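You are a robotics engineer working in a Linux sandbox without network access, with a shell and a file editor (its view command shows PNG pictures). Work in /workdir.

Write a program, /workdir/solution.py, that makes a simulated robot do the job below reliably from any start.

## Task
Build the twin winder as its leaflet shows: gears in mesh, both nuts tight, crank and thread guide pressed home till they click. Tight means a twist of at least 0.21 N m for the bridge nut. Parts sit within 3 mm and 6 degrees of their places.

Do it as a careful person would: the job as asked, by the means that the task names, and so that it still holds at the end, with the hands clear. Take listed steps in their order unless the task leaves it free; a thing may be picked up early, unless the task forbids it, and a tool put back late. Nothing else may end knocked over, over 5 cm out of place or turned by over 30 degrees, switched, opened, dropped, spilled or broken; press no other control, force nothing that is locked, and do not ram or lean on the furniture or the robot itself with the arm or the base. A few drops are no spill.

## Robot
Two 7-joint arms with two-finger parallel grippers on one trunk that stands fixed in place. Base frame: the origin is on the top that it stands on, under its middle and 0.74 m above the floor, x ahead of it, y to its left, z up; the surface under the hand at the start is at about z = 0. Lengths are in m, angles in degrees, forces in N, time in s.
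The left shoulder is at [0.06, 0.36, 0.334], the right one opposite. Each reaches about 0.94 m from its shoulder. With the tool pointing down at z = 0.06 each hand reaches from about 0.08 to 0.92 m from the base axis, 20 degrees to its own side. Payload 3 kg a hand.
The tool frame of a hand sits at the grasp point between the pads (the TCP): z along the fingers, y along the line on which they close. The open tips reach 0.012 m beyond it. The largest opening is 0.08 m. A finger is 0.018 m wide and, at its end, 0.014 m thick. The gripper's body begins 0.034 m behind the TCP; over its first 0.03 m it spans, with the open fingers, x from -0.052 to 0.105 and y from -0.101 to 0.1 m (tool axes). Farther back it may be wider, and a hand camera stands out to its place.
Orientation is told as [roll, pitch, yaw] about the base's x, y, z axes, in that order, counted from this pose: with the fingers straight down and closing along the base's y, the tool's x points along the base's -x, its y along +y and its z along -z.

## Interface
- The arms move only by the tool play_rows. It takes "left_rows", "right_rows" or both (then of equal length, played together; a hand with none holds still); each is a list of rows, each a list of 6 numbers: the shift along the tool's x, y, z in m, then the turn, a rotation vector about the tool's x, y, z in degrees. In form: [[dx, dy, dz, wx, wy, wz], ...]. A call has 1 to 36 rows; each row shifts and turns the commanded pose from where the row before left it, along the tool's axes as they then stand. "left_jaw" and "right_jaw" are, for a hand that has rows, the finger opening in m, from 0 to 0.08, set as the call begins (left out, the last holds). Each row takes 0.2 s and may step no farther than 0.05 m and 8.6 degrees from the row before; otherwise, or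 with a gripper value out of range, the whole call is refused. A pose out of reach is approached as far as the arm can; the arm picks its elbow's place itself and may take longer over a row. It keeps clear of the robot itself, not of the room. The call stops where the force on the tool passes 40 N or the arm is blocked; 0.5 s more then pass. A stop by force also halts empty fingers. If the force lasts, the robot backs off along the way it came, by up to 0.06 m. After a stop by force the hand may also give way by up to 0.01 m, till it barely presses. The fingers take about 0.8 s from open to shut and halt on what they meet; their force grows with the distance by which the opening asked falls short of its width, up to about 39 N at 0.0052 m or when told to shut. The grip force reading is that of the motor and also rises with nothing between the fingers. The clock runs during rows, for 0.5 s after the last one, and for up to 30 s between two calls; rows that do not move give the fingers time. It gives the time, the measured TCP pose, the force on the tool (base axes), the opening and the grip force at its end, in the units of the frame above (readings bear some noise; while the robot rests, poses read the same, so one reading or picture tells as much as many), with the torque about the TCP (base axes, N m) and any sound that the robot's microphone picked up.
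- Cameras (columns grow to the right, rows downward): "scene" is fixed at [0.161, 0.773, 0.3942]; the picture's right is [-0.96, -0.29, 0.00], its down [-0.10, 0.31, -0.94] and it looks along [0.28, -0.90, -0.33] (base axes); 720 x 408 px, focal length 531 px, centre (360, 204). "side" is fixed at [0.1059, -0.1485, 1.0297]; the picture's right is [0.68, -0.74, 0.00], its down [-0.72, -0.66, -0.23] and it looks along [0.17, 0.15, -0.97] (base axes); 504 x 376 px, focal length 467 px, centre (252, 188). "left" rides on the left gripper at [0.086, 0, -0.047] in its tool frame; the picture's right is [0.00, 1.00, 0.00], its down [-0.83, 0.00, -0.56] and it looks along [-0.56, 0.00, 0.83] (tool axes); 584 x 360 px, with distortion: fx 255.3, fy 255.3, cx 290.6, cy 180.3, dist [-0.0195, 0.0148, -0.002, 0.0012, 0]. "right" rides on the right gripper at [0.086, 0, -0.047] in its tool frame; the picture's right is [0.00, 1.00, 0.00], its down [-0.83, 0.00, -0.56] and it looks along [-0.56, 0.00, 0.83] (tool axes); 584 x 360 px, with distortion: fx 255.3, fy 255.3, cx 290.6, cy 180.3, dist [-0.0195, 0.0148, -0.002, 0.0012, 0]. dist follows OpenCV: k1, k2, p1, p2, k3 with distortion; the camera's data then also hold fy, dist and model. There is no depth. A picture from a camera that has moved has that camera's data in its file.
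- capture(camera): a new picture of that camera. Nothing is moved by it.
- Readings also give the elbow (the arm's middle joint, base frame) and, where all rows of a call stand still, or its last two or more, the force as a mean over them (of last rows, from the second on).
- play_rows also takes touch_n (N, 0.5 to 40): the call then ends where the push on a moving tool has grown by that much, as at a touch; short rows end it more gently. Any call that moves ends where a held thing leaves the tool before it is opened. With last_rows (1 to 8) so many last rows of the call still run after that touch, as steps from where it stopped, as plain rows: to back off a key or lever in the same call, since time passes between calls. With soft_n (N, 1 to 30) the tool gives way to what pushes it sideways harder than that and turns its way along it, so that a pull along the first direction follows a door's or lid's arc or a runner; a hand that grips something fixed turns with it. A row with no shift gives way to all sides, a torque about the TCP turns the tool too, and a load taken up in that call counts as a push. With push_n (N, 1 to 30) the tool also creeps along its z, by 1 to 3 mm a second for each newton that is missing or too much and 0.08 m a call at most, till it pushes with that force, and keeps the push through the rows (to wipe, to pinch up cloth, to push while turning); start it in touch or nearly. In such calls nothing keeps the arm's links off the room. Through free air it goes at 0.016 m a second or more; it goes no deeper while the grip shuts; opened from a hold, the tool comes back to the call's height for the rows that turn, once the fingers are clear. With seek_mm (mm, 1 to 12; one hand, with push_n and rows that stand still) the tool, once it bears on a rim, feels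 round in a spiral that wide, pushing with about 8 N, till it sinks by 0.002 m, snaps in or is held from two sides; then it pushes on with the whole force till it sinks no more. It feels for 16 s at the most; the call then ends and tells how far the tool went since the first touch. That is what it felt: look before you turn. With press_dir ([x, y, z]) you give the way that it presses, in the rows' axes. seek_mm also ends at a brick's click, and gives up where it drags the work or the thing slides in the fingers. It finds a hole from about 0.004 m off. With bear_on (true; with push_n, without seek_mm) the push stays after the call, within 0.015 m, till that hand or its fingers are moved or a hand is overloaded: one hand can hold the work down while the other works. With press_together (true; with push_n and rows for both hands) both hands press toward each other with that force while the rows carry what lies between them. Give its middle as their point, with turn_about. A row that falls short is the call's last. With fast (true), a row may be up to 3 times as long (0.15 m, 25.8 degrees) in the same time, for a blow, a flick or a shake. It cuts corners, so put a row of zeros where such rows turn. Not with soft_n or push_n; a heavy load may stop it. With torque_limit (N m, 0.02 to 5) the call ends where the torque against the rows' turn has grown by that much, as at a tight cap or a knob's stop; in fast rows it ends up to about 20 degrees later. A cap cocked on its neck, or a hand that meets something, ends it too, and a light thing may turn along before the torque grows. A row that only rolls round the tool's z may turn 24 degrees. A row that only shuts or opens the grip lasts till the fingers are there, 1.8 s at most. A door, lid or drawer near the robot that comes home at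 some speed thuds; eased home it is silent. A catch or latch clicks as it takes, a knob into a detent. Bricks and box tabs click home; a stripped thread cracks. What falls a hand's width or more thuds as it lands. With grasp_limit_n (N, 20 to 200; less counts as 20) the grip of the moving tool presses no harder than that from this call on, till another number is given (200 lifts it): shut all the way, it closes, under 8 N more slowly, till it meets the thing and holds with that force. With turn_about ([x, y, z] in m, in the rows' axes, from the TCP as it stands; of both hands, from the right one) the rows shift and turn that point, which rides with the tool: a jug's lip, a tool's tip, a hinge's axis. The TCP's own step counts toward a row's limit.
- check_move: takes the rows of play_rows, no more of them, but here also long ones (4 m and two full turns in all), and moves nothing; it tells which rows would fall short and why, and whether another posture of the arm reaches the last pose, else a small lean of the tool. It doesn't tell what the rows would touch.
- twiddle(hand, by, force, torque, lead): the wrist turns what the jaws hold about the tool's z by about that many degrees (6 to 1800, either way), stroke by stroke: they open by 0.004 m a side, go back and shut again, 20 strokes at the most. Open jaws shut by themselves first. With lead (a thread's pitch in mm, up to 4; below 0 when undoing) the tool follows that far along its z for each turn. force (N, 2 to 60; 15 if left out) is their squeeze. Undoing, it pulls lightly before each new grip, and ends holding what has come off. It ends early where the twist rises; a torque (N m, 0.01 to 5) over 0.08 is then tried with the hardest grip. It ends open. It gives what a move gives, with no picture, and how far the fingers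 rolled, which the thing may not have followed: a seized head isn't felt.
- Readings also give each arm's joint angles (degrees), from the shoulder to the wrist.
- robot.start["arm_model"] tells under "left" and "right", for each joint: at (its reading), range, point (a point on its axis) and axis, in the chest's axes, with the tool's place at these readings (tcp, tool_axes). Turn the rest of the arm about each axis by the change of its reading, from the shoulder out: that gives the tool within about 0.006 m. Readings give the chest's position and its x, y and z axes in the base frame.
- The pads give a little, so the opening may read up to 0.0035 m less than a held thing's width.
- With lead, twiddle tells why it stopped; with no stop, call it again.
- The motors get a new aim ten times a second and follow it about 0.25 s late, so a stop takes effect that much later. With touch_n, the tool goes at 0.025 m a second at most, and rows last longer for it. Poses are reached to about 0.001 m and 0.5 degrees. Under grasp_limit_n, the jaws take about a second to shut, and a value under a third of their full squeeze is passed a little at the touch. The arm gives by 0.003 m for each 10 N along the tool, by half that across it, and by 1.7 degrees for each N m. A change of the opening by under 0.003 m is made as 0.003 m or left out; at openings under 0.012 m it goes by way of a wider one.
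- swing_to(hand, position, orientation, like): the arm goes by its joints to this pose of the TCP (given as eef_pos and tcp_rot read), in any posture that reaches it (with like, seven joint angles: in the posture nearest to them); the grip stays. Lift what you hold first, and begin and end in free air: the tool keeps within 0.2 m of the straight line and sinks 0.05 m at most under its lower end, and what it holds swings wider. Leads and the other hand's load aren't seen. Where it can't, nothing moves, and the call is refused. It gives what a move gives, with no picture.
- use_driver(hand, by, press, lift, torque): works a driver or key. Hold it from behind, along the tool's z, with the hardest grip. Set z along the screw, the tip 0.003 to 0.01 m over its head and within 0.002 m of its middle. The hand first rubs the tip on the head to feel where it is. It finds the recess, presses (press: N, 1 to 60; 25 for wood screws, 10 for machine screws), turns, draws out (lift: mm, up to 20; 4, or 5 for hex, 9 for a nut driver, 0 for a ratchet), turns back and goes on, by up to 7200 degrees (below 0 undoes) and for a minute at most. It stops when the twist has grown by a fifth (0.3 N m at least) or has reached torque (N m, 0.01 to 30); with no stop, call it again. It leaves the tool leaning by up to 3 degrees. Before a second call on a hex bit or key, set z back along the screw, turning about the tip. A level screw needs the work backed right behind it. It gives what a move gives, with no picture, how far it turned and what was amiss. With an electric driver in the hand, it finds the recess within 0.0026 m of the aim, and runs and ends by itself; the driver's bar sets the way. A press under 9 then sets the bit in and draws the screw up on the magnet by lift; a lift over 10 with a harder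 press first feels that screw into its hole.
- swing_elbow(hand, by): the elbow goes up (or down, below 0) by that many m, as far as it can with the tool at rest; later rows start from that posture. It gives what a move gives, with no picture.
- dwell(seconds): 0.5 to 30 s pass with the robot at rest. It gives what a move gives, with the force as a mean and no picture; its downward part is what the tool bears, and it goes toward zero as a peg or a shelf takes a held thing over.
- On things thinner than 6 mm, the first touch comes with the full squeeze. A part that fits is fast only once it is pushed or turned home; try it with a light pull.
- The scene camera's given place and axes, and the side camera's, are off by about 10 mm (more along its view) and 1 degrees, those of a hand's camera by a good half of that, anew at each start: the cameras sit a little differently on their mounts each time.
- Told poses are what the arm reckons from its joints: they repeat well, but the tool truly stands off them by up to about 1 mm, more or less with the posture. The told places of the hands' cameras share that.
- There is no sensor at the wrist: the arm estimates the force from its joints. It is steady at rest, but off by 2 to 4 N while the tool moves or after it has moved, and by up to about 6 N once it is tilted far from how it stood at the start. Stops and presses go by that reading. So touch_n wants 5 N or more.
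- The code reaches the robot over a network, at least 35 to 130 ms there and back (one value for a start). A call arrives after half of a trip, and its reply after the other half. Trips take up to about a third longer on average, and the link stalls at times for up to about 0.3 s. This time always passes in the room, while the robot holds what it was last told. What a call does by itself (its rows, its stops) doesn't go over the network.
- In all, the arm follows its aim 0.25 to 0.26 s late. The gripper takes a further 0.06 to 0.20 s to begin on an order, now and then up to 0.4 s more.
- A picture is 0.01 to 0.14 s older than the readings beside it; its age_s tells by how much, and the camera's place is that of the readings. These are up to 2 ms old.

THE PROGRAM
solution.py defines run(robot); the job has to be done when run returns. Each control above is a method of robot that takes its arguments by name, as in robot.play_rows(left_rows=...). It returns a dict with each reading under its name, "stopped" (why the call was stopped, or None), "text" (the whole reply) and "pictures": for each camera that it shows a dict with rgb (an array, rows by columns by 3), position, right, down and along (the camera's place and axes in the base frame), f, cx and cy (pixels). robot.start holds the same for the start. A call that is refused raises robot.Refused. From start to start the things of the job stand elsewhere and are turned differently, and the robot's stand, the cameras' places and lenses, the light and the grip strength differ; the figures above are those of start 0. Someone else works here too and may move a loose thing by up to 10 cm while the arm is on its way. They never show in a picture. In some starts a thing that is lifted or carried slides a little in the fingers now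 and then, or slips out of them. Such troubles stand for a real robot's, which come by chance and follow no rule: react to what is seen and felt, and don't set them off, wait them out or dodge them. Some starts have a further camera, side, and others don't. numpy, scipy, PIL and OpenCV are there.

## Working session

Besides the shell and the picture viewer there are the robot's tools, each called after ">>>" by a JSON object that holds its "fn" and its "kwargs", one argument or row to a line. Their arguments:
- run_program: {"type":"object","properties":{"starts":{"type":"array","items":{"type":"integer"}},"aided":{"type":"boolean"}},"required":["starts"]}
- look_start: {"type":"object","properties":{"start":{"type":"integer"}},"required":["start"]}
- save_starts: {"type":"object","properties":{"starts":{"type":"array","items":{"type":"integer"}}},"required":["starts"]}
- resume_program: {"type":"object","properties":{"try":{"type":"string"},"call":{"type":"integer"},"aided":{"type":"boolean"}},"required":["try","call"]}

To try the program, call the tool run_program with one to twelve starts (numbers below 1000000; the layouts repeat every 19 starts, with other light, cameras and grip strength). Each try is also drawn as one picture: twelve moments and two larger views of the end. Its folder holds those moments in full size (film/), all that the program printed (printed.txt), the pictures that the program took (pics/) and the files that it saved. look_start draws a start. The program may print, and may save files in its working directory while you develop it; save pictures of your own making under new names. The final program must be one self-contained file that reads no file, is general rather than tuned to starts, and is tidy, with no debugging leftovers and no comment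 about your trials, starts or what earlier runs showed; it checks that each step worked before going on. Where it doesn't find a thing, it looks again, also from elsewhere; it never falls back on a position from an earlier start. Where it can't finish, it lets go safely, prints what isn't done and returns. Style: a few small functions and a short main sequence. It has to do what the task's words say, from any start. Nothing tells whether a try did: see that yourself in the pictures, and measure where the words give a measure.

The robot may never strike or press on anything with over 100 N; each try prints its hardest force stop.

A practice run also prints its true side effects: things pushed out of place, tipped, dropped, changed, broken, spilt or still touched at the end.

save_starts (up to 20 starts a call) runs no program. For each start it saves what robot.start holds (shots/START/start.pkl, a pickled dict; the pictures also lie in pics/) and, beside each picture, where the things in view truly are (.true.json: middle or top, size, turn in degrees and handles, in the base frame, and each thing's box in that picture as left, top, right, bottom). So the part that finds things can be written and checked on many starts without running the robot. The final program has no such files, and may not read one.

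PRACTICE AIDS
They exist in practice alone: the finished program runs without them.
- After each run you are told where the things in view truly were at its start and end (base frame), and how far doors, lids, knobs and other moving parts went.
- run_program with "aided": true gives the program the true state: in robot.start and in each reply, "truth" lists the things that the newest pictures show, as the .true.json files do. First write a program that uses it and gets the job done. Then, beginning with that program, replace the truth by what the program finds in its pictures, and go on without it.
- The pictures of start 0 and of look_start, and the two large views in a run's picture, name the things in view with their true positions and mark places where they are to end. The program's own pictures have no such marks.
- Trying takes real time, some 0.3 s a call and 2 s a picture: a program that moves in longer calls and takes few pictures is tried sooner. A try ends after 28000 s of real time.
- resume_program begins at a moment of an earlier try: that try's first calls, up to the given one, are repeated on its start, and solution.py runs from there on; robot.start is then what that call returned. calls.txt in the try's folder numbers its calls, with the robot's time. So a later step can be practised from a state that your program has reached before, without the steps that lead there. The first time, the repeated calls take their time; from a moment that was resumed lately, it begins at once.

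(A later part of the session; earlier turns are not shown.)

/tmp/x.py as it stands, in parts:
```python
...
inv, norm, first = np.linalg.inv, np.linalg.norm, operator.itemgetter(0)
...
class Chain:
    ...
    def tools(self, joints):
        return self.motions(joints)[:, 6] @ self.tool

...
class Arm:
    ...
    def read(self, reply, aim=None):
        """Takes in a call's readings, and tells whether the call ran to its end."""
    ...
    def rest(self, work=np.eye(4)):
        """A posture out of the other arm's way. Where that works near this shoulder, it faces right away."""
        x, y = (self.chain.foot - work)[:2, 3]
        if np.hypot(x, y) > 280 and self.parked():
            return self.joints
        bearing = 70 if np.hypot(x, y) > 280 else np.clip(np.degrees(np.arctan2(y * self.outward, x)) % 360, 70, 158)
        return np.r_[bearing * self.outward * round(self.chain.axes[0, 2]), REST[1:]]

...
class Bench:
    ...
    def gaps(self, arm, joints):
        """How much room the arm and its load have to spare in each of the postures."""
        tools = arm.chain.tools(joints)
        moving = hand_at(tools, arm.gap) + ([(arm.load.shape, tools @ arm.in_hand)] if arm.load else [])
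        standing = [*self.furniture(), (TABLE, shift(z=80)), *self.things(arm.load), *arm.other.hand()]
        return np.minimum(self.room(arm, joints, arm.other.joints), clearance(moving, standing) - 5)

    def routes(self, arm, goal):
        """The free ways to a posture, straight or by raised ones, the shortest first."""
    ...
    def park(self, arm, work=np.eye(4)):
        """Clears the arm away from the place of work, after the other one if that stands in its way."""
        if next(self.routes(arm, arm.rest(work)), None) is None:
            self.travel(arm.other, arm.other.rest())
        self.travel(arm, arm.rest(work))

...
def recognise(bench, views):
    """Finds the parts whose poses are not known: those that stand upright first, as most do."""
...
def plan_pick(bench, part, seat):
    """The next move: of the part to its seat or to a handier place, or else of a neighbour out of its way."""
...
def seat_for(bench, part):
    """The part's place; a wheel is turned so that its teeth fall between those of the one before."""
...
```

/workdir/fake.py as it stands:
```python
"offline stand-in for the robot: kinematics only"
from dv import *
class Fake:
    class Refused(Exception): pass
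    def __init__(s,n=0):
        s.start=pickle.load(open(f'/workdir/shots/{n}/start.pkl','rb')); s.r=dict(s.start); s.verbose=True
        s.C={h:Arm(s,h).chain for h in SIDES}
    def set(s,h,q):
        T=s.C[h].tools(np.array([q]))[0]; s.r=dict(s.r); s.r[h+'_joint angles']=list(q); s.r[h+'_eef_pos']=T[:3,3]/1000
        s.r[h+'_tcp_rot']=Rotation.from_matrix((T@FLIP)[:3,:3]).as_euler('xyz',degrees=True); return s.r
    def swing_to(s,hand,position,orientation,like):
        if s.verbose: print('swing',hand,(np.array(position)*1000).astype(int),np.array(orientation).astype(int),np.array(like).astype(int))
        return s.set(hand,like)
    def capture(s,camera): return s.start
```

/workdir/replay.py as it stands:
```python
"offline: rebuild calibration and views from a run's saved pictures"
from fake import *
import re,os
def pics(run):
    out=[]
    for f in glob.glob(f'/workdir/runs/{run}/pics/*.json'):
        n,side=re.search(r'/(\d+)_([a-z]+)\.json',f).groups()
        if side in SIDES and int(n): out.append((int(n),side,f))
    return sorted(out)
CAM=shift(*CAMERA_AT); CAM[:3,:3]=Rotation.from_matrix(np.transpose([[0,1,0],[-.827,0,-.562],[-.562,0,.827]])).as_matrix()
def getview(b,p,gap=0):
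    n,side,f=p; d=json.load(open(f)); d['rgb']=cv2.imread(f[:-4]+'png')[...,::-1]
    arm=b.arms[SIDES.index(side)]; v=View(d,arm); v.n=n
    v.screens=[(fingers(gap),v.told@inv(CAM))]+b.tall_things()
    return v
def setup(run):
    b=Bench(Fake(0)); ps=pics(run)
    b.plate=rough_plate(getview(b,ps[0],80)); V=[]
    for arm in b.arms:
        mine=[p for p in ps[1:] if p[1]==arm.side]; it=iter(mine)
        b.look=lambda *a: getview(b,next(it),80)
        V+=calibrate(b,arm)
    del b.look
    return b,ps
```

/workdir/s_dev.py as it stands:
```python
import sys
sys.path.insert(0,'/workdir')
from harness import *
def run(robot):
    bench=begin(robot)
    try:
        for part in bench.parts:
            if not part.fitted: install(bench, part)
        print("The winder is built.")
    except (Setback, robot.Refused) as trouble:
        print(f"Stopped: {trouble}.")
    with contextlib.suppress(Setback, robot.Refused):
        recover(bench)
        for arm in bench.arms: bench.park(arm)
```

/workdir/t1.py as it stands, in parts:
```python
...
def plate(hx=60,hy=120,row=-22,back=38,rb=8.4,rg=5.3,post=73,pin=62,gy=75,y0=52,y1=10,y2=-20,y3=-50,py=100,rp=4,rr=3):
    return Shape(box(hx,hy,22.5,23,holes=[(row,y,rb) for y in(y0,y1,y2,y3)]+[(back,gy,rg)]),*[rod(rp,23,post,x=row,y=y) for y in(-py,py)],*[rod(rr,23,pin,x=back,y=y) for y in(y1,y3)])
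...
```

```bash
cd /workdir && grep -h -B6 -A2 "by rows" runs/04[4-9]*_start*/log.txt runs/050*/log.txt | cut -c1-200 | grep -v capture | head -170
```

```text
    #511 t1258.0 w2784 play_ r  [ 525.2 -299.7  173.9] F [1.1, -0.5, -1.0] gap 27.3 
  free [ 0.55  0.35 -0.02 -0.01  0.37 -0.48]
  hand [ 0.59  0.36  0.   -0.03  0.46 -0.5 ] 0.64
    #513 swing_to REFUSED it found no way there; nothing moved
    #513 t1266.3 w2797 play_ r  [340.   -0.4 214.3] F [1.3, -0.9, -0.3] gap 27.3 
  by rows [  33.    3.   -1.  143.   73.   68. -191.] [  12.1    3.    20.5  143.6   72.9   67.2 -191.1]
    #514 t1269.1 w2800 swing l  [465.2 462.  209.2] F [-0.2, 2.4, 0.7] gap 12.5 
    posture differs [-21.  -2.  -3. 140.  32.  63. -78.] [-38.0, -1.9, 13.3, 140.3, 32.3, 63.3, -78.1]
--
    #455 t1255.3 w2910 play_ r {'touch_n': 9} [ 222.3 -478.3   22.6] F [0.2, -0.7, 1.6] gap 44.6 
    #456 t1256.9 w2912 play_ r {'right_jaw': 0.0} [ 222.3 -478.2   22.6] F [-0.3, -0.5, 1.4] gap 30.4 
    #457 t1259.2 w2915 play_ r  [ 221.3 -478.4  174.6] F [1.0, -1.2, -0.1] gap 30.4 
    #458 swing_to REFUSED it found no way there; nothing moved
    #458 t1267.3 w2927 play_ r  [ 358.5 -225.5  174.7] F [0.2, -1.1, -0.2] gap 30.4 
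    #459 t1270.4 w2931 play_ r  [ 331.6 -116.6  174.4] F [0.5, -1.1, 1.1] gap 30.4 
  by rows [  41.    6.    2.  135.   -2.   76. -181.] [  11.4    7.3   31.4  134.9   -4.9   76.8 -178.4]
    #460 t1272.4 w2934 play_ r  [ 331.  -116.1  116.8] F [-0.2, -1.0, 0.9] gap 30.4 
--
    #462 t1263.2 w2498 play_ r  [ 382.8 -397.3  174.2] F [-0.1, -1.0, -3.0] gap 8.5 
  hand [-0.27  0.2  -0.01 -0.    0.55  0.18] 0.7
    #464 swing_to REFUSED it found no way there; nothing moved
    #464 t1271.8 w2510 play_ r  [317.8 -78.2 197.6] F [1.6, -3.0, -2.2] gap 8.5 
    #465 t1274.3 w2513 play_ r  [290.3   0.1 214.4] F [1.1, -1.7, 0.8] gap 8.5 
  by rows [ 37.   3.  -3. 145.  70.  76. -79.] [123.7 -76.  -98.3 150.6 -16.2  38.8 -19.5]
    #466 t1276.7 w2515 swing l  [438.8 453.5 212. ] F [0.9, 0.6, 2.6] gap 12.9 
    #467 t1279.0 w2518 swing l  [354.4  76.6 254.6] F [-1.6, -1.5, 0.1] gap 12.9 
--
    #680 t1707.4 w3162 play_ r  [343.6 286.6 174.3] F [2.2, 0.8, 0.3] gap 27.2 
  free [ 0.49  0.01 -0.26  0.13 -0.16  0.34]
  hand [ 0.19  0.09 -0.    0.03 -0.18  0.29] 0.62
    #682 swing_to REFUSED it found no way there; nothing moved
    #682 t1715.6 w3174 play_ r  [290.4  -0.8 215.1] F [2.0, -2.8, 0.0] gap 27.2 
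  by rows [  40.   -4.   -3.  151.   78.   64. -194.] [ -58.    51.2   92.8  157.4   25.8   24.9 -161.6]
    #683 t1719.3 w3178 swing l  [279.3 689.  208.9] F [0.1, 0.8, 0.3] gap 0.0 
    #684 t1722.6 w3182 swing l  [351.7  64.5 234.4] F [-1.2, -0.6, 2.1] gap 0.0 
--
    #644 t1570.2 w3275 play_ l {'left_jaw': 0.034} [290.4  -0.3 215.2] F [1.4, -0.3, 1.4] gap 34.1 
    #645 t1571.6 w3277 play_ l  [317.8  40.2 239.8] F [-1.4, -0.7, 0.6] gap 34.1 
    #646 t1574.3 w3281 swing l  [446.4 422.5 209.7] F [-0.6, -1.1, -0.9] gap 34.1 
    #647 t1576.9 w3286 swing l  [208.5 771.  231.7] F [2.0, 1.3, 2.7] gap 34.1 
    #648 swing_to REFUSED it found no way there; nothing moved
    #648 t1582.4 w3296 play_ r  [268.1  83.2 174.8] F [0.8, -2.3, 1.9] gap 18.7 
  by rows [ 68.   9.  -1. 130. -11.  53. -30.] [ 57.7   9.5   9.8 130.  -13.4  53.1 -28.5]
    #649 t1584.1 w3299 play_ r  [268.2  82.2 123.4] F [3.2, -0.2, 0.5] gap 18.7 
--
    #678 t1645.1 w3333 play_ r  [337.7 256.5 174.8] F [-1.9, -2.9, -0.9] gap 27.3 
  free [ 0.74  0.37 -0.23 -0.1  -0.01  0.17]
  hand [ 0.44  0.47 -0.   -0.03  0.04  0.06] 0.65
    #680 swing_to REFUSED it found no way there; nothing moved
    #680 t1652.6 w3346 play_ r  [289.8   0.5 215. ] F [2.5, -1.2, 0.2] gap 27.3 
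  by rows [  40.   -3.   -3.  151.   78.   64. -193.] [  18.5   -3.6   18.9  151.    78.4   65.7 -193. ]
    #681 t1656.0 w3350 swing l  [287.8 683.2 208. ] F [-1.0, 3.5, 1.1] gap 12.9 
    #682 t1659.2 w3355 swing l  [351.9  64.7 232.7] F [1.3, 2.7, 3.6] gap 12.9 
--
  free [ 0.35 -0.   -0.27 -0.06 -0.54 -0.32]
  hand [ 0.19  0.1  -0.   -0.02 -0.11 -0.48] 0.57
    #575 swing_to REFUSED it found no way there; nothing moved
    #575 t1415.4 w2927 play_ r  [315.2 -49.3 194.9] F [-1.8, -0.6, 0.9] gap 27.0 
    #576 t1417.3 w2930 play_ r  [289.7   0.6 214.8] F [-3.7, 0.2, -0.3] gap 27.0 
  by rows [  40.   -4.   -2.  152.   79.   65. -193.] [  32.6   -3.5    4.9  151.5   79.1   64.9 -192.7]
    #577 t1420.0 w2933 swing l  [442.4 445.4 205.9] F [-0.3, 1.8, 0.0] gap 13.0 
    #578 t1422.5 w2936 swing l  [349.4  71.  231.3] F [1.0, 0.2, -0.9] gap 13.0 
--
    #478 t1265.6 w2792 play_ r {'right_jaw': 0.034} [339.7   0.4 214.6] F [0.3, -1.6, -1.4] gap 34.0 
    #479 t1267.0 w2795 play_ r  [356.5 -41.9 246. ] F [-1.1, -2.4, -0.5] gap 34.0 
    #480 t1269.3 w2798 swing r  [ 467.1 -435.4  222.6] F [-0.8, -0.6, -1.2] gap 34.0 
    #481 t1271.5 w2802 swing r  [ 209.3 -771.4  231.9] F [1.4, -2.7, -0.6] gap 34.0 
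    #482 swing_to REFUSED it found no way there; nothing moved
    #482 t1276.7 w2811 play_ l  [317.1  32.8 174.7] F [0.0, 1.5, 2.3] gap 18.6 
  by rows [ 47.  -9.   5. 162.  -5.  12.  12.] [ 29.2  -9.7  25.4 162.2   8.2  12.    2.2]
    #483 t1278.5 w2814 play_ l  [317.   33.1 127. ] F [0.0, -0.5, -0.1] gap 18.6 
--
    #609 t1891.8 w4731 play_ l {'left_jaw': 0.034} [340.5   0.  214.8] F [-0.5, -1.6, -0.5] gap 34.2 
    #610 t1893.3 w4733 play_ l  [368.7  40.8 239.3] F [-3.4, -1.4, -1.9] gap 34.2 
    #611 t1896.1 w4736 swing l  [460.8 443.5 210.7] F [0.8, -1.9, -1.2] gap 34.2 
    #612 t1898.7 w4740 swing l  [209.1 771.4 231.6] F [0.4, -1.3, 0.1] gap 34.2 
    #613 swing_to REFUSED it found no way there; nothing moved
    #613 t1904.1 w4749 play_ r  [317.9  33.2 175.1] F [1.0, -0.8, 1.0] gap 18.7 
  by rows [ 61.   6.  -1. 135. -14.  51. -36.] [ 49.1   6.3  10.7 134.6 -15.3  51.1 -34.6]
    #614 t1905.9 w4751 play_ r  [317.5  32.5 124.2] F [0.8, -1.3, 1.3] gap 18.7 
--
  free [ 0.32 -0.    0.15  0.01  0.96 -0.07]
  hand [ 0.48 -0.02  0.   -0.    0.63 -0.01] 0.62
    #496 swing_to REFUSED it found no way there; nothing moved
    #496 t1300.3 w2651 play_ r  [359.1 -38.8 206.7] F [-0.7, -0.6, -2.3] gap 27.4 
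    #497 t1301.9 w2653 play_ r  [339.6  -0.4 215. ] F [-1.3, -1.2, -2.4] gap 27.4 
  by rows [  36.    0.   -1.  145.   74.   63. -187.] [  31.7    0.1    2.8  145.4   74.    62.6 -186.6]
    #498 t1304.3 w2656 swing l  [458.3 463.  209.8] F [1.6, -0.7, 0.6] gap 13.3 
    #499 t1306.7 w2658 swing l  [392.2  73.3 232.1] F [1.9, -0.2, -2.3] gap 13.3 
--
    #671 t1653.1 w3090 play_ r  [336.2 259.2 174.1] F [0.0, -1.1, -2.1] gap 27.4 
  free [ 0.17 -0.26 -0.76 -0.18  0.89  0.15]
  hand [-0.75 -0.04 -0.   -0.04  0.77 -0.15] 0.54
    #673 swing_to REFUSED it found no way there; nothing moved
    #673 t1660.7 w3105 play_ r  [289.4  -0.  214.6] F [0.4, 0.3, -2.7] gap 27.4 
  by rows [  40.   -3.   -3.  151.   78.   65. -193.] [  13.3   -3.3   23.8  150.9   78.4   66.6 -192.6]
    #674 t1664.9 w3111 swing l  [288.1 680.7 206. ] F [-0.5, 1.9, -2.4] gap 13.0 
    #675 t1668.3 w3115 swing l  [350.6  65.2 232.8] F [1.7, -0.4, 2.9] gap 13.0 
--
    #606 t1504.3 w2898 play_ l {'left_jaw': 0.034} [290.    0.1 214.5] F [2.0, -2.5, -1.2] gap 34.0 
    #607 t1505.8 w2900 play_ l  [318.2  40.9 239. ] F [-0.1, -2.5, -2.0] gap 34.0 
    #608 t1508.5 w2904 swing l  [446.3 423.2 210.5] F [-0.5, -0.5, -0.6] gap 34.0 
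    #609 t1511.3 w2909 swing l  [209.  771.4 231.2] F [0.2, -0.3, -0.6] gap 34.0 
    #610 swing_to REFUSED it found no way there; nothing moved
    #610 t1516.9 w2919 play_ r  [268.2  83.6 175.1] F [-1.4, -1.0, 0.3] gap 18.9 
  by rows [ 68.   9.  -1. 130. -11.  53. -30.] [ 57.7   9.7   9.9 129.7 -13.7  53.6 -28.2]
    #611 t1518.7 w2922 play_ r  [266.7  82.5 123.5] F [-0.1, 0.1, 0.6] gap 18.9 
--
    #453 t1207.9 w2426 play_ r {'touch_n': 9} [ 223.1 -478.4   21.6] F [-0.9, -0.4, 0.7] gap 44.6 
    #454 t1209.5 w2428 play_ r {'right_jaw': 0.0} [ 223.  -478.5   21.6] F [-0.8, -0.4, 0.7] gap 30.6 
    #455 t1211.7 w2431 play_ r  [ 222.7 -478.4  175.1] F [-0.7, -1.0, -1.4] gap 30.6 
    #456 swing_to REFUSED it found no way there; nothing moved
    #456 t1219.7 w2443 play_ r  [ 357.6 -209.   174.6] F [-0.4, -1.4, -0.5] gap 30.6 
    #457 t1222.3 w2447 play_ r  [ 331.7 -116.8  174.8] F [-0.3, -2.7, -0.7] gap 30.6 
  by rows [  41.    6.    2.  135.   -2.   76. -182.] [  10.9    7.2   31.9  135.    -5.    76.7 -178.5]
    #458 t1224.4 w2450 play_ r  [ 332.2 -117.1  118. ] F [-0.3, -1.6, -1.8] gap 30.6 
--
    #544 t1416.2 w2684 play_ l  [ 424.6 -212.6  173.9] F [0.2, -0.4, -1.8] gap 27.2 
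  free [-0.14  0.23 -0.15  0.07  0.75  1.81]
  hand [-0.29  0.19  0.    0.01  0.47  1.75] 0.58
    #546 swing_to REFUSED it found no way there; nothing moved
    #546 t1424.6 w2695 play_ l  [290.5   0.3 215.2] F [1.3, 1.0, -1.2] gap 27.2 
  by rows [  37.    1.   -2.  148.   75.   73. -165.] [   6.6    1.1   27.9  147.8   74.4   72.4 -164.4]
    #547 t1427.7 w2698 swing r  [ 396.6 -529.1  218.6] F [0.8, 3.5, 0.2] gap 12.9 
    #548 t1430.9 w2701 swing r  [312.4 -66.9 266.1] F [-1.6, 4.0, -0.2] gap 12.9 
--
    #555 t1437.8 w2711 play_ l {'left_jaw': 0.034} [289.7   0.2 215.2] F [1.4, 1.1, -0.5] gap 34.3 
    #556 t1439.2 w2713 play_ l  [321.6  40.1 236.3] F [-0.1, 1.3, -0.1] gap 34.3 
    #557 t1442.0 w2716 swing l  [442.2 427.3 203.1] F [0.7, -0.4, -0.5] gap 34.3 
    #558 t1444.9 w2720 swing l  [208.7 770.7 231.7] F [2.6, 0.8, -0.3] gap 34.3 
    #559 swing_to REFUSED it found no way there; nothing moved
    #559 t1450.7 w2729 play_ r  [267.2  82.9 175.1] F [-0.2, 1.2, -0.2] gap 18.7 
  by rows [ 67.   7.  -1. 135.  -7.  45. -34.] [ 52.6   6.8  13.3 134.8  -8.5  44.6 -33. ]
    #560 t1452.5 w2731 play_ r  [267.5  81.8 123.5] F [-0.6, 1.3, 0.8] gap 18.7 
--
    #147 t286.5 w577 play_ r {'right_jaw': 0.023} [340.6   0.  214.5] F [-0.3, 0.7, -1.1] gap 23.0 
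    #148 t288.0 w578 play_ r  [373.9 -41.5 229.5] F [0.4, 0.5, -1.4] gap 23.0 
    #149 t290.4 w581 swing r  [ 453.2 -441.8  197.2] F [0.8, 0.3, -1.1] gap 23.0 
    #150 t293.0 w584 swing r  [ 209.1 -770.6  231.6] F [1.0, 0.2, -1.2] gap 23.0 
    #151 swing_to REFUSED it found no way there; nothing moved
    #151 t298.6 w592 play_ l  [318.  -11.3 175.7] F [-0.2, -1.0, 0.5] gap 15.0 
  by rows [ 55.   2.  -0. 141.  -1.  45.  -4.] [ 44.7   1.8  10.6 140.8  -1.3  44.7  -3.4]
    #152 t301.7 w596 play_ l  [318.8 -11.5  59.9] F [-0.8, -0.1, 0.7] gap 15.0 
--
  free [-0.11  0.04 -0.03 -0.02 -1.33  0.03]
  hand [-0.05  0.02  0.    0.01 -0.95  0.05] 0.61
    #531 swing_to REFUSED it found no way there; nothing moved
    #531 t1324.2 w2753 play_ r  [316.7 -48.6 196.8] F [1.5, -2.4, 2.2] gap 27.2 
    #532 t1326.3 w2755 play_ r  [290.3   0.9 215. ] F [0.6, -1.5, 2.6] gap 27.2 
  by rows [  40.   -4.   -3.  152.   79.   64. -194.] [  32.    -3.9    5.7  151.7   79.5   64.2 -193.8]
    #533 t1329.6 w2759 swing l  [441.5 444.7 206.4] F [-0.8, 2.9, 1.4] gap 12.6 
    #534 t1332.2 w2762 swing l  [347.5  72.3 230.7] F [-0.9, 3.1, 1.4] gap 12.6 
--
    #498 t1276.7 w2713 play_ r {'right_jaw': 0.034} [339.4   0.  215.4] F [-0.5, 1.6, 0.8] gap 34.4 
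    #499 t1278.1 w2715 play_ r  [356.3 -42.5 247.2] F [0.3, 2.1, 1.2] gap 34.4 
    #500 t1281.1 w2719 swing r  [ 469.3 -434.   223.6] F [0.5, 2.2, 0.9] gap 34.4 
    #501 t1283.5 w2721 swing r  [ 209.4 -770.2  231.1] F [0.2, 2.4, -1.6] gap 34.4 
    #502 swing_to REFUSED it found no way there; nothing moved
    #502 t1288.6 w2729 play_ l  [316.1  32.6 174.8] F [0.5, 2.0, 0.0] gap 18.9 
  by rows [ 47.  -9.   5. 162.  -5.  12.  12.] [ 27.5  -9.9  27.6 162.4  10.1  11.7   0.9]
    #503 t1290.3 w2731 play_ l  [316.7  32.9 126.8] F [-0.9, 1.0, 1.1] gap 18.9 
--
    #531 t1351.2 w2710 play_ l {'left_jaw': 0.034} [341.   -0.2 214.9] F [0.2, 0.3, 0.3] gap 34.2 
    #532 t1352.6 w2712 play_ l  [369.   40.5 239.3] F [-0.8, -0.6, 0.6] gap 34.2 
    #533 t1355.5 w2715 swing l  [460.6 443.4 209.8] F [-2.1, -0.5, 0.5] gap 34.2 
    #534 t1358.2 w2719 swing l  [209.  771.  230.7] F [-0.6, -0.7, -1.2] gap 34.2 
    #535 swing_to REFUSED it found no way there; nothing moved
    #535 t1364.0 w2727 play_ r  [318.2  33.9 174.1] F [-0.7, 0.5, -1.3] gap 18.9 
  by rows [ 61.   6.  -1. 135. -14.  51. -36.] [ 49.4   6.3  10.4 134.8 -15.3  50.3 -34.6]
    #536 t1365.8 w2729 play_ r  [317.1  32.2 123.7] F [-0.8, -0.8, 0.1] gap 18.9 
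```

```bash
cd /workdir && cp s_dev.py solution.py && cp -r src src_051
```

```text
(no output)
```

>>> {"fn": "run_program", "kwargs": {
  "starts": [105,108]
}}

```text
start 105: the program ran to its end; ended at 2628 s after 1234 calls; force stops 1, the hardest at 40 N; side effects: none; picture: runs/052_start105/film.png
truly, at the start (base frame, m): brass bush middle [0.153, 0.236, 0.009], turned 2.0 degrees; brass bush middle [0.34, 0.159, 0.018], turned 60.0 degrees; brass bush middle [0.487, 0.173, 0.018], turned -147.0 degrees; brass bush middle [0.425, 0.084, 0.018], turned 77.0 degrees; big gear middle [0.3, 0.29, 0.046], turned 53.0 degrees; spindle gear middle [0.178, 0.285, 0.033], turned 94.0 degrees; idler gear middle [0.152, 0.127, 0.025], turned -81.0 degrees; spindle gear middle [0.441, 0.278, 0.042], turned 151.0 degrees; bridge bar middle [0.465, -0.02, 0.023], turned -90.0 degrees; spacer tube middle [0.216, -0.066, 0.025], turned 129.0 degrees; red thread bobbin middle [0.295, -0.25, 0.016], turned -90.0 degrees; red thread reel middle [0.312, -0.402, 0.024], turned 174.0 degrees; spacer tube middle [0.277, -0.199, 0.025], turned -123.0 degrees; green thread bobbin middle [0.159, -0.251, 0.007], turned 21.0 degrees; green thread reel middle [0.333, -0.323, 0.033], turned 14.0 degrees; bridge nut middle [0.379, -0.234, 0.016], turned -105.0 degrees
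truly, at the end (base frame, m): brass bush middle [0.325, 0.006, 0.024], turned 95.0 degrees; brass bush middle [0.326, 0.108, 0.024], turned 148.0 degrees; brass bush middle [0.326, 0.066, 0.024], turned -29.0 degrees; brass bush middle [0.325, 0.036, 0.024], turned 167.0 degrees; big gear middle [0.327, 0.108, 0.059], turned 154.0 degrees; spindle gear middle [0.326, 0.066, 0.052], turned -178.0 degrees; idler gear middle [0.326, 0.036, 0.044], turned -42.0 degrees; spindle gear middle [0.326, 0.006, 0.052], turned -89.0 degrees; bridge bar middle [0.326, 0.056, 0.061], turned -90.0 degrees; spacer tube middle [0.326, 0.156, 0.041], turned 144.0 degrees; red thread bobbin middle [0.326, 0.065, 0.074], turned 33.0 degrees; red thread reel middle [0.385, 0.066, 0.049], turned 54.0 degrees; spacer tube middle [0.325, -0.044, 0.041], turned -109.0 degrees; green thread bobbin middle [0.326, 0.006, 0.074], turned -63.0 degrees; green thread reel middle [0.385, 0.005, 0.049], turned -14.0 degrees; bridge nut middle [0.326, 0.156, 0.072], turned 75.0 degrees
Setback: the big gear is not where it was.
Setback: the big gear is not where it was.
Setback: the bar has slipped.
Setback: the nut has slipped.
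Setback: the crank is not home.
Setback: the crank is not home.
Setback: the crank is not home.
Setback: the crank is not home.
Setback: the crank is not home.
Setback: the crank is not to be seen.
Setback: the crank is not to be seen.
Setback: the crank is not to be seen.
Setback: the crank is not to be seen.
Setback: the crank is not to be seen.
Setback: the crank is not to be seen.
Setback: the crank is not to be seen.
Stopped: the crank could not be fitted.

start 108: the program ran to its end; ended at 1648 s after 674 calls; force stops 0; side effects: none; picture: runs/052_start108/film.png
truly, at the start (base frame, m): brass bush middle [0.028, 0.155, 0.009], turned 95.0 degrees; brass bush middle [0.375, 0.243, 0.018], turned -89.0 degrees; brass bush middle [0.42, 0.218, 0.018], turned -80.0 degrees; brass bush middle [0.375, 0.129, 0.018], turned 162.0 degrees; big gear middle [0.197, 0.214, 0.049], turned -127.0 degrees; spindle gear middle [0.135, 0.132, 0.033], turned 75.0 degrees; idler gear middle [0.103, 0.181, 0.025], turned -3.0 degrees; spindle gear middle [0.485, 0.276, 0.01], turned -91.0 degrees; bridge bar middle [0.415, 0.03, 0.023], turned -90.0 degrees; spacer tube middle [0.15, -0.009, 0.025], turned 114.0 degrees; red thread bobbin middle [0.245, -0.2, 0.016], turned -90.0 degrees; red thread reel middle [0.205, -0.373, 0.015], turned 8.0 degrees; spacer tube middle [0.244, -0.151, 0.025], turned -52.0 degrees; green thread bobbin middle [0.186, -0.061, 0.016], turned 180.0 degrees; green thread reel middle [0.28, -0.299, 0.033], turned 24.0 degrees; bridge nut middle [0.31, -0.135, 0.016], turned -90.0 degrees
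truly, at the end (base frame, m): brass bush middle [0.267, 0.083, 0.024], turned 98.0 degrees; brass bush middle [0.268, -0.02, 0.024], turned -117.0 degrees; brass bush middle [0.268, 0.01, 0.024], turned -50.0 degrees; brass bush middle [0.268, 0.041, 0.024], turned 43.0 degrees; big gear middle [0.268, 0.083, 0.059], turned 155.0 degrees; spindle gear middle [0.268, -0.02, 0.052], turned 88.0 degrees; idler gear middle [0.268, 0.01, 0.044], turned 100.0 degrees; spindle gear middle [0.268, 0.041, 0.052], turned -58.0 degrees; bridge bar middle [0.268, 0.03, 0.061], turned -90.0 degrees; spacer tube middle [0.267, -0.07, 0.041], turned -141.0 degrees; red thread bobbin middle [0.268, 0.041, 0.074], turned 73.0 degrees; red thread reel middle [0.327, 0.04, 0.049], turned 91.0 degrees; spacer tube middle [0.268, 0.13, 0.041], turned -51.0 degrees; green thread bobbin middle [0.268, -0.02, 0.074], turned 133.0 degrees; green thread reel middle [0.328, -0.02, 0.049], turned 10.0 degrees; bridge nut middle [0.268, -0.07, 0.072], turned -101.0 degrees
Setback: the fingers did not get round the bush.
Setback: the fingers did not get round the bush.
Setback: the fingers did not get round the guide.
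Setback: the fingers did not get round the guide.
Setback: the crank is not where it was.
The winder is built.
```

```bash
cd /workdir && cmp solution.py s_dev.py && echo "dev harness in place"; grep -n "plan crank" runs/052_start105/log.txt | cut -c1-220; awk '/CHECKPOINT.*green bobbin/{f=1} f' runs/052_start105/log.txt | cut -c1-330 | head -60
```

```text
dev harness in place
761:plan crank [ 427. -336.   19.] 90 air 0 6.5 right slant 4 89 at [31.  6. 13.] 41 [  1 -16  -4 164   5  32  84]
840:plan crank [261.  44.  19.] 91 air 0 5.9 left slant 18 89 at [31. -8. 13.] 41 [ 54  -8  14 154 -24  39 -63]
909:plan crank [224.   6.  19.] 89 air 0 6.2 right slant 4 90 at [30. -8. 14.] 41 [  65   -5   -1  153   -8   30 -107]
972:plan crank [218.   7.  20.] 87 air 0 5.4 left slant 3 89 at [30. -8. 14.] 41 [ 60  -9   1 156  -6  33  61]
1036:plan crank [226.  37.  19.] 90 air 0 9.9 right slant 22 112 at [13. -8. 10.] 61 [ -32   78   96  156 -102   82  100]
== CHECKPOINT 544 green bobbin
plan crank [ 427. -336.   19.] 90 air 0 6.5 right slant 4 89 at [31.  6. 13.] 41 [  1 -16  -4 164   5  32  84]
    #545 t1391.5 w2244 swing l  [527.7 405.2 204.6] F [0.1, -1.7, -0.3] gap 12.9 
    posture differs [ -6.  -1.   1. 140.  -0.  44.   7.] [21.4, -1.1, -27.0, 140.1, -0.7, 43.3, 7.4]
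    #546 t1394.9 w2247 swing l  [209.5 770.8 231.9] F [-0.4, -0.3, 0.6] gap 12.9 
    #547 t1398.3 w2249 swing r  [ 215.8 -725.4  203.4] F [1.5, -1.4, -0.2] gap 16.5 
    #548 t1400.9 w2250 swing r  [ 412.  -368.9  175.4] F [0.8, -0.1, -2.7] gap 16.5 
    #549 capture right
    #550 t1403.8 w2253 play_ r {'right_jaw': 0.041} [ 412.2 -368.7   60.5] F [0.0, -3.0, -0.2] gap 40.5 
    #551 capture right
  locate 0.7 [ 0.04 -0.08 -0.09] [2.   0.52 0.97]
    #552 t1406.1 w2256 play_ r {'touch_n': 9} [ 412.6 -365.5   23. ] F [0.3, 0.0, 2.6] gap 40.5 
    #553 t1407.7 w2262 play_ r {'right_jaw': 0.0} [ 412.6 -365.5   22.9] F [0.7, 0.0, -0.1] gap 27.3 
    #554 t1410.0 w2266 play_ r  [ 413.2 -366.3  175.5] F [0.4, -0.6, -1.4] gap 27.3 
    #555 capture right
  free [ 0.4  -0.48  0.44 -0.06  0.33  0.69]
  hand [ 0.61 -0.62  0.   -0.03 -0.18  0.89] 0.56
    #556 t1413.5 w2272 swing r  [ 361.  -338.   330.4] F [-0.5, -1.7, -2.2] gap 27.3 
    #557 t1415.4 w2274 swing r  [ 315.6 -295.7  165. ] F [1.0, -1.8, -4.8] gap 27.3 
    #558 swing_to REFUSED it found no way there; nothing moved
    #558 t1421.1 w2281 play_ r  [ 252.3 -170.3  151.8] F [0.8, -0.5, -3.3] gap 27.3 
  by rows [-60.  26.  88. 151.  -4.  71. -33.] [-28.6  -0.3  61.1 150.9  18.9  74.6 -54.7]
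    #559 swing_to REFUSED it found no way there; nothing moved
    #559 t1427.9 w2289 play_ r  [265.8 -90.9 329.5] F [1.2, -2.0, -2.5] gap 27.3 
  by rows [-82.  57. 123. 153.  -9.  66. -59.] [ -14.   -40.6   41.2  147.6   51.4   96.1 -114.6]
    #560 swing_to REFUSED it found no way there; nothing moved
    #560 t1435.8 w2305 play_ r  [ 290.9 -112.    81.3] F [-5.3, -17.3, 1.5] gap 27.3 
    #561 t1440.2 w2331 play_ r  [339.5  -0.6 215.2] F [2.6, -1.8, 0.3] gap 27.3 
  by rows [ -59.   75.   81.  153.  -52.   25. -117.] [ -57.9   51.5   91.1  156.8    7.2   14.3 -159.2]
    #562 t1442.8 w2334 swing l  [466.3 457.  224.1] F [1.0, -2.1, 1.9] gap 12.9 
    #563 t1445.5 w2337 swing l  [389.8  68.2 249. ] F [1.5, -0.4, 2.1] gap 12.9 
    #564 capture right
    #565 capture left
    #566 t1447.1 w2339 play_ l {'left_jaw': 0.03} [377.8  38.4 227.3] F [0.1, -1.7, 3.2] gap 30.0 
    #567 capture left
  locate 0.66 [-0.56 -0.03 -0.35] [ 0.54 -0.59  0.55]
    #568 t1449.7 w2343 play_ l {'touch_n': 9} [366.8   9.9 204. ] F [1.5, -1.2, 3.0] gap 30.0 
    #569 t1451.3 w2344 play_ l {'left_jaw': 0.0} [366.8  10.1 203.9] F [1.4, -0.5, 2.9] gap 18.9 
    #570 t1452.5 w2346 play_ r {'right_jaw': 0.034} [339.4  -0.7 214.8] F [1.9, -1.1, 0.5] gap 34.2 
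    #571 t1453.8 w2347 play_ r  [355.2 -42.5 246.9] F [2.1, -1.9, -0.4] gap 34.2 
    #572 t1456.4 w2350 swing r  [ 415.2 -236.3  118.9] F [1.1, -1.1, 0.7] gap 34.2 
    #573 t1458.0 w2351 swing r  [ 415.6 -475.7  156.5] F [0.1, -2.0, -1.2] gap 34.2 
    #574 t1459.8 w2353 swing r  [ 340.4 -630.2  330.2] F [0.9, -2.1, -0.7] gap 34.2 
    #575 t1461.8 w2355 swing r  [ 209.3 -770.4  231.6] F [-0.2, -1.4, 0.8] gap 34.2 
    #576 t1466.9 w2361 swing l  [316.1  32.5 174.6] F [0.0, -2.1, 2.0] gap 18.9 
    #577 t1468.8 w2363 play_ l  [317.3  33.1 125.9] F [-0.6, -2.3, 1.0] gap 18.9 
    #578 capture left
  free [-0.33 -0.18  0.02  0.04  0.39 -0.15]
  hand [-0.27 -0.2   0.    0.01  0.3  -0.19] 0.35
  plate [-0.04  0.07  0.01]
  want [317.08  33.11 105.36]
    #579 t1470.4 w2365 play_ l  [317.2  32.6 119.6] F [-0.5, -1.5, 2.3] gap 18.9 
    #580 t1472.8 w2368 play_ l {'touch_n': 6} [316.8  33.2 101.1] F [-0.3, -1.0, 2.2] gap 18.9 
  height -4.3
    #581 t1473.7 w2371 play_ l {'left_jaw': 0.027} [316.8  33.2 101.2] F [-0.5, -0.9, 2.2] gap 27.0 
    #582 t1475.3 w2377 play_ l  [309.   45.6 174.6] F [-0.1, -2.3, 1.7] gap 27.0 
    #583 t1476.7 w2377 swing l  [317.1  31.5 174.3] F [0.8, -1.3, -0.4] gap 27.0 
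    #584 t1478.3 w2378 play_ l {'left_jaw': 0.0} [317.3  31.6 126. ] F [1.1, -1.6, 1.2] gap 0.0 
    #585 t1483.9 w2381 play_ l {'touch_n': 31} [317.6  31.9  94.2] F [1.2, -0.6, 0.5] gap 0.0 
  pressed -18.8 
```

```bash
cd /workdir && grep -B7 "SETBACK the .* arm met" runs/04[4-9]*_start*/log.txt runs/05*/log.txt | cut -c1-260 | grep -v capture | sed 's/log.txt//' | head -60; grep -h "NOWAY" runs/04[4-9]*_start*/log.txt runs/05*/log.txt | cut -c1-200 | head -40; grep -h "passed its limit" runs/04[8-9]*_start*/log.txt runs/05*/log.txt | cut -c1-220
```

```text
NOWAY left 1 [56. 32. -0. 96.  0. 52. 34.] [ 62.  12.   0. 128.   0.  40. -76.] [-111.   -8.   -7.  143.   -1.   50.    1.]
NOWAY right 1 [ 76.  16.  -2. 122.   1.  42. -33.] [ 65.   4.  -0. 139.   0.  36.  31.] [-130.   -8.   -4.  143.   -0.   50.    0.]
NOWAY right 0 [144. -33. -69. 150. -34.  44. -38.] [ -6. -56. 100. 115.  52.  68.  92.] [-80.  -8.  -1. 143.   0.  50.   0.]
NOWAY right 0 [144. -33. -69. 150. -34.  44. -38.] [ -6. -56. 100. 115.  52.  68.  92.] [-80.  -8.  -1. 143.   0.  50.   0.]
NOWAY right 0 [144. -33. -69. 150. -34.  44. -38.] [ -6. -56. 100. 115.  52.  68.  92.] [-80.  -8.  -1. 143.   0.  50.   0.]
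NOWAY right 0 [144. -33. -69. 149. -34.  44. -38.] [ -6. -56. 101. 115.  52.  68.  92.] [-80.  -8.  -1. 143.   0.  50.   0.]
NOWAY right 0 [144. -33. -69. 149. -34.  44. -38.] [ -6. -56. 101. 115.  52.  68.  92.] [-80.  -8.  -1. 143.   0.  50.   0.]
NOWAY right 0 [144. -33. -69. 149. -34.  44. -38.] [ -6. -56. 101. 115.  52.  68.  92.] [-80.  -8.  -1. 143.   0.  50.   0.]
NOWAY left 0 [  72.  -30.    1.  163.    6.   55. -152.] [ 74. -80.  65. 165.  55.  86.  88.] [-66.  -8.  -4. 143.  -0.  50.   0.]
NOWAY left 0 [  72.  -30.    1.  163.    6.   55. -152.] [ 74. -80.  65. 165.  55.  86.  88.] [-66.  -8.  -4. 143.  -0.  50.   0.]
NOWAY left 0 [  72.  -30.    1.  163.    6.   55. -152.] [ 74. -80.  65. 165.  55.  86.  88.] [-66.  -8.  -4. 143.  -0.  50.   0.]
NOWAY left 0 [  72.  -30.    0.  163.    6.   55. -151.] [ 74. -80.  65. 165.  55.  86.  88.] [-66.  -8.  -4. 143.  -0.  50.   0.]
NOWAY left 0 [  72.  -30.    0.  163.    6.   55. -151.] [ 74. -80.  65. 165.  55.  86.  88.] [-66.  -8.  -4. 143.  -0.  50.   0.]
NOWAY left 0 [  72.  -30.    0.  163.    6.   55. -151.] [ 74. -80.  65. 165.  55.  86.  88.] [-66.  -8.  -4. 143.  -0.  50.   0.]
    #194 t377.8 w788 play_ r {'touch_n': 6} [268.2 -16.7  39.3] F [-0.1, -1.4, 0.9] gap 14.7 | STOP 8: the force on the tool passed its limit at 40 N (the readings are from after the stop)
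    #383 t885.6 w1676 twidd l {'by': 480, 'force': 40, 'lead': 1.25, 'torque': 0.26} [267.8  32.2  85.4] F [0.3, 3.1, 3.3] gap 28.2 | stopped: the force on the tool passed its limit at 45 N (the readings are from after t
    #521 t1379.8 w2908 play_ l {'touch_n': 12} [ 378.  -170.1   84.6] F [-2.2, 0.0, 0.9] gap 12.6 | STOP 15: the force on the tool passed its limit at 40 N (the readings are from after the stop)
    #483 t1233.4 w2604 play_ l {'touch_n': 31} [328.    4.1  81.8] F [0.4, 0.9, 0.7] gap 0.0 heard: snap | | STOP 19: the force on the tool passed its limit at 49 N (the readings are from after the stop)
    #304 t730.5 w1444 twidd l {'by': 480, 'force': 40, 'lead': 1.25, 'torque': 0.26} [266.8  30.   86.5] F [-0.4, -0.3, 0.3] gap 28.2 | stopped: the force on the tool passed its limit at 55 N (the readings are from after
    #536 t1401.6 w2666 play_ l  [268.2 -20.2  92.9] F [0.3, 1.1, 0.8] gap 12.9 | STOP 2: the force on the tool passed its limit at 40 N (the readings are from after the stop)
    #92 t192.6 w417 play_ r {'touch_n': 12} [318.1 -70.4  45.2] F [-0.1, 0.1, 0.8] gap 0.0 | STOP 12: the force on the tool passed its limit at 40 N (the readings are from after the stop)
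    #115 t243.3 w306 play_ r {'touch_n': 12} [318.4 -40.9  45.3] F [-3.3, -1.5, 0.7] gap 0.3 | STOP 13: the force on the tool passed its limit at 40 N (the readings are from after the stop)
```

```bash
cd /workdir && python3 - <<'E'
import glob,re,numpy as np
n=0;big=[];tot=0
for f in glob.glob('runs/04[89]_start*/log.txt')+glob.glob('runs/05*/log.txt'):
    for l in open(f):
        tot+=' swing ' in l
        if 'posture differs' in l or 'by rows' in l:
            a,b=[np.array(x.replace(',',' ').split(),float) for x in re.findall(r'\[([^\]]*)\]',l)]
            d=a-b; n+=1
            e=max(abs(d[0]+d[2]),abs(d[[1,3,4,5,6]]).max())
            if e>12: big.append((round(e),f[5:17],l.strip()[:130]))
print(tot,n,len(big))
for x in sorted(big)[::-1][:25]: print(*x)
E
```

```text
6820 187 9
98 052_start105 by rows [-82.  57. 123. 153.  -9.  66. -59.] [ -14.   -40.6   41.2  147.6   51.4   96.1 -114.6]
67 052_start105 by rows [-19. -30.  80. 153.  25. 127. -34.] [-46.8  36.7  97.9 157.4   8.9 107.1  20.4]
64 048_start70/ posture differs [ 65.   4.  -0. 139.   0.  36.  31.] [76.5, 16.3, -2.1, 121.9, 0.9, 41.8, -33.0]
61 052_start105 by rows [ 30.   6.  -1. 144.  81.  77. -84.] [-56.6  64.4  83.  150.4  19.7  29.7 -48.1]
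59 052_start105 by rows [ -59.   75.   81.  153.  -52.   25. -117.] [ -57.9   51.5   91.1  156.8    7.2   14.3 -159.2]
26 052_start105 by rows [-60.  26.  88. 151.  -4.  71. -33.] [-28.6  -0.3  61.1 150.9  18.9  74.6 -54.7]
21 052_start108 by rows [151. -82. -74. 171. -60.  91.  63.] [142.4 -61.2 -63.1 173.7 -47.1  73.2  52.1]
15 050_start97/ by rows [ 47.  -9.   5. 162.  -5.  12.  12.] [ 27.5  -9.9  27.6 162.4  10.1  11.7   0.9]
13 048_start78/ by rows [ 47.  -9.   5. 162.  -5.  12.  12.] [ 29.2  -9.7  25.4 162.2   8.2  12.    2.2]
```

```bash
cd /workdir && cat > t62.py <<'E'
from replay import *
b,ps=setup('051_start108'); print(P(b.plate)); print([(p[0],p[1][0]) for p in ps[-14:]])
V=[getview(b,p,80) for p in ps[1:36]]
recognise(b,V)
for p in b.parts[:5]: p.pose=b.plate@p.place; p.fitted=True
idler=b.parts[5]; idler.pose=None
recognise(b,[getview(b,p,25) for p in ps[-6:]])
for p in b.parts: print(p.kind,None if p.pose is None else P(p.pose))
pickle.dump((b.plate,[(p.pose,p.fitted) for p in b.parts]),open('cache/case108.pkl','wb'))
print(P(getview(b,ps[-1]).told@inv(CAM)))
for a in b.arms: a.read(b.robot.set(a.side,a.rest()))
plan=plan_pick(b,idler,seat_for(b,idler))
part,arm,grasp,joints,goal=plan
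b.park(arm.other,part.pose)
print(b.gaps(arm,joints[None]),P(arm.chain.tools(joints[None])[0]))
print(list(itertools.islice(b.routes(arm,joints),1)))
E
python3 t62.py
```

```text
[290.76  29.53   0.     0.     0.     0.27]
[(221, 'r'), (227, 'r'), (240, 'r'), (243, 'r'), (250, 'r'), (255, 'r'), (261, 'r'), (263, 'r'), (269, 'r'), (270, 'r'), (272, 'r'), (275, 'r'), (278, 'r'), (282, 'r')]
bush [269.   -20.57  15.     0.     0.     0.27]
bush [268.86   9.43  15.     0.     0.     0.27]
bush [268.72  39.43  15.     0.     0.     0.27]
bush [268.52  81.43  15.     0.     0.     0.27]
spindle gear [269.   -20.57  19.     0.     0.     0.27]
idler gear [ 26.2  202.8    2.09 -51.57   4.37 150.47]
spindle gear [454.28 277.83  20.6  -14.29 108.52 -12.81]
big gear [197.42 213.51   8.98   0.01   0.02   4.88]
spacer [150.75  -9.78   8.92  -0.    -0.    -0.02]
spacer [ 245.11 -151.25    9.4     0.01    0.01    0.  ]
bar [415.79  29.96  19.19  -0.04   0.01   0.24]
nut [ 359.04 -170.57    9.06   -0.     -0.      0.01]
nut [ 310.78 -135.57    8.9    -0.     -0.      0.  ]
guide [ 313.   -256.44   14.11   -2.07   82.17    2.06]
red reel [ 209.61 -397.57   16.38  -74.09   65.25   74.98]
green reel [ 280.75 -299.7     8.96   -0.      0.      0.  ]
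red bobbin [ 246.3  -200.66    9.2     0.      0.      0.  ]
green bobbin [187.18 -61.86   9.05  -0.    -0.     0.01]
crank [ 393.68 -245.74   18.96   86.39  -33.75  -39.75]
[ 182.05  178.8   158.5  -179.33    0.31   13.98]
plan idler gear [ 26. 203.   2.] 37 seat 0 12.2 right slant 31 22 at [-1.  1. 39.] 29 [  0 -65 101 124  48  44 -34]
swing left [151 787 231] [ 0  5 77] [-77  -8   0 143   0  50   0]
[4.91] [ -14.59  200.27  175.   -124.55   86.29  -22.83]
[]
```

```bash
cd /workdir && cat ed.py && grep -n "NOWAY" -B3 runs/049_start76/log.txt | grep plan | cut -c1-200 | head; grep -n "plan green bobbin\|SETBACK" runs/049_start76/log.txt | cut -c1-170 | tail -22; grep -n "by rows" -B4 -A2 runs/052_start108/log.txt | cut -c1-200
```

```text
def sub(f,a,b):
    import glob
    if '.' not in f: f=glob.glob(f'/workdir/src/{f}_*.py')[0]
    s=open(f).read(); assert s.count(a)==1,(f,s.count(a),a); open(f,'w').write(s.replace(a,b,1))
def span(f,a,b,new):
    "replace from a up to (not including) b"
    import glob
    if '.' not in f: f=glob.glob(f'/workdir/src/{f}_*.py')[0]
    s=open(f).read(); assert s.count(a)==1,(f,s.count(a),a); i=s.index(a); j=s.index(b,i+1) if b else len(s); open(f,'w').write(s[:i]+new+s[j:])
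610:plan green bobbin [ 188. -314.    8.] 33 mat 0 21.0 left slant 33 33 at [-5. -2. 17.] 39 [  52   28   25  112   36   27 -118]
617:SETBACK there is no room for the fingers at the green bobbin
619:plan green bobbin [ 185. -315.    6.] 26 mat 0 27.6 left slant 27 27 at [-8. -3. 16.] 39 [ 30  44  49 100  -6  43 -93]
626:SETBACK the green bobbin is not where it was
644:SETBACK no hand gets round the green bobbin
661:SETBACK no hand gets round the green bobbin
676:SETBACK no hand gets round the green bobbin
692:SETBACK no hand gets round the green bobbin
707:SETBACK no hand gets round the green bobbin
723:SETBACK no hand gets round the green bobbin
738:SETBACK no hand gets round the green bobbin
753:SETBACK no hand gets round the green bobbin
768:SETBACK no hand gets round the green bobbin
783:SETBACK no hand gets round the green bobbin
196-    #137 t272.3 w332 swing l  [376.8 360.2 283.9] F [0.6, -0.9, -0.2] gap 80.1 head pan, tilt: [-9.9, 65.7]
197-    #138 swing_to REFUSED it found no way there; nothing moved
198-    #138 t280.2 w336 play_ l  [150.  136.2 204.9] F [0.3, 0.8, 0.1] gap 80.1 head pan, tilt: [-9.9, 65.7]
199-    #139 t283.2 w338 play_ l  [ 29.6 145.1 174.8] F [0.5, -0.8, 0.8] gap 80.1 head pan, tilt: [-9.9, 65.7]
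200:  by rows [151. -82. -74. 171. -60.  91.  63.] [142.4 -61.2 -63.1 173.7 -47.1  73.2  52.1]
201-    #140 capture left
202-    #141 t284.5 w339 play_ l {'left_jaw': 0.03} [ 30.1 145.2 155.5] F [0.2, 0.1, 0.6] gap 30.2 left hand out of reach, approached as far as the arm can: row 3 (row 3: the arm would meet the robot'
--
868-    #616 t1529.4 w2530 swing r  [ 320.3 -633.2  227.4] F [0.2, -0.1, -0.1] gap 29.9 head pan, tilt: [-9.9, 65.7]
869-    #617 t1532.5 w2533 swing r  [-264.  -654.1  231.3] F [-0.3, -1.8, 0.7] gap 29.9 head pan, tilt: [-9.9, 65.7]
870-    #618 swing_to REFUSED it found no way there; nothing moved
871-    #618 t1538.6 w2540 play_ l  [ 233.8 -167.4  175.4] F [-0.8, 1.0, -1.0] gap 27.3 head pan, tilt: [-9.9, 65.7]
872:  by rows [ 72.  14.   0. 126.  -0.  40.  12.] [ 67.6  13.8   4.2 125.9  -1.6  40.3  12.9]
873-    #619 t1541.2 w2542 play_ l  [ 233.7 -165.9   75. ] F [0.5, -0.4, -1.1] gap 27.3 head pan, tilt: [-9.9, 65.7]
874-    #620 t1545.2 w2548 play_ l {'touch_n': 5} [ 233.7 -166.4   30.3] F [-1.3, -1.6, -1.0] gap 27.3 head pan, tilt: [-9.9, 65.7] | STOP 17: touch
--
916-    #657 t1616.0 w2619 swing l  [447.5 423.7 211.5] F [0.2, -2.6, -0.6] gap 34.3 head pan, tilt: [-9.9, 65.7]
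917-    #658 t1618.7 w2623 swing l  [208.6 771.1 231.6] F [-1.1, -0.2, -1.8] gap 34.3 head pan, tilt: [-9.9, 65.7]
918-    #659 swing_to REFUSED it found no way there; nothing moved
919-    #659 t1624.3 w2632 play_ r  [268.4  82.1 175.5] F [-1.9, -2.1, 0.5] gap 19.0 head pan, tilt: [-9.9, 65.7]
920:  by rows [ 68.   9.  -1. 130. -11.  53. -30.] [ 55.3   9.5  12.2 130.  -13.9  53.4 -28.4]
921-    #660 t1626.1 w2634 play_ r  [267.5  82.9 123.5] F [-0.7, -1.2, 1.5] gap 19.0 head pan, tilt: [-9.9, 65.7]
922-    #661 capture right
```

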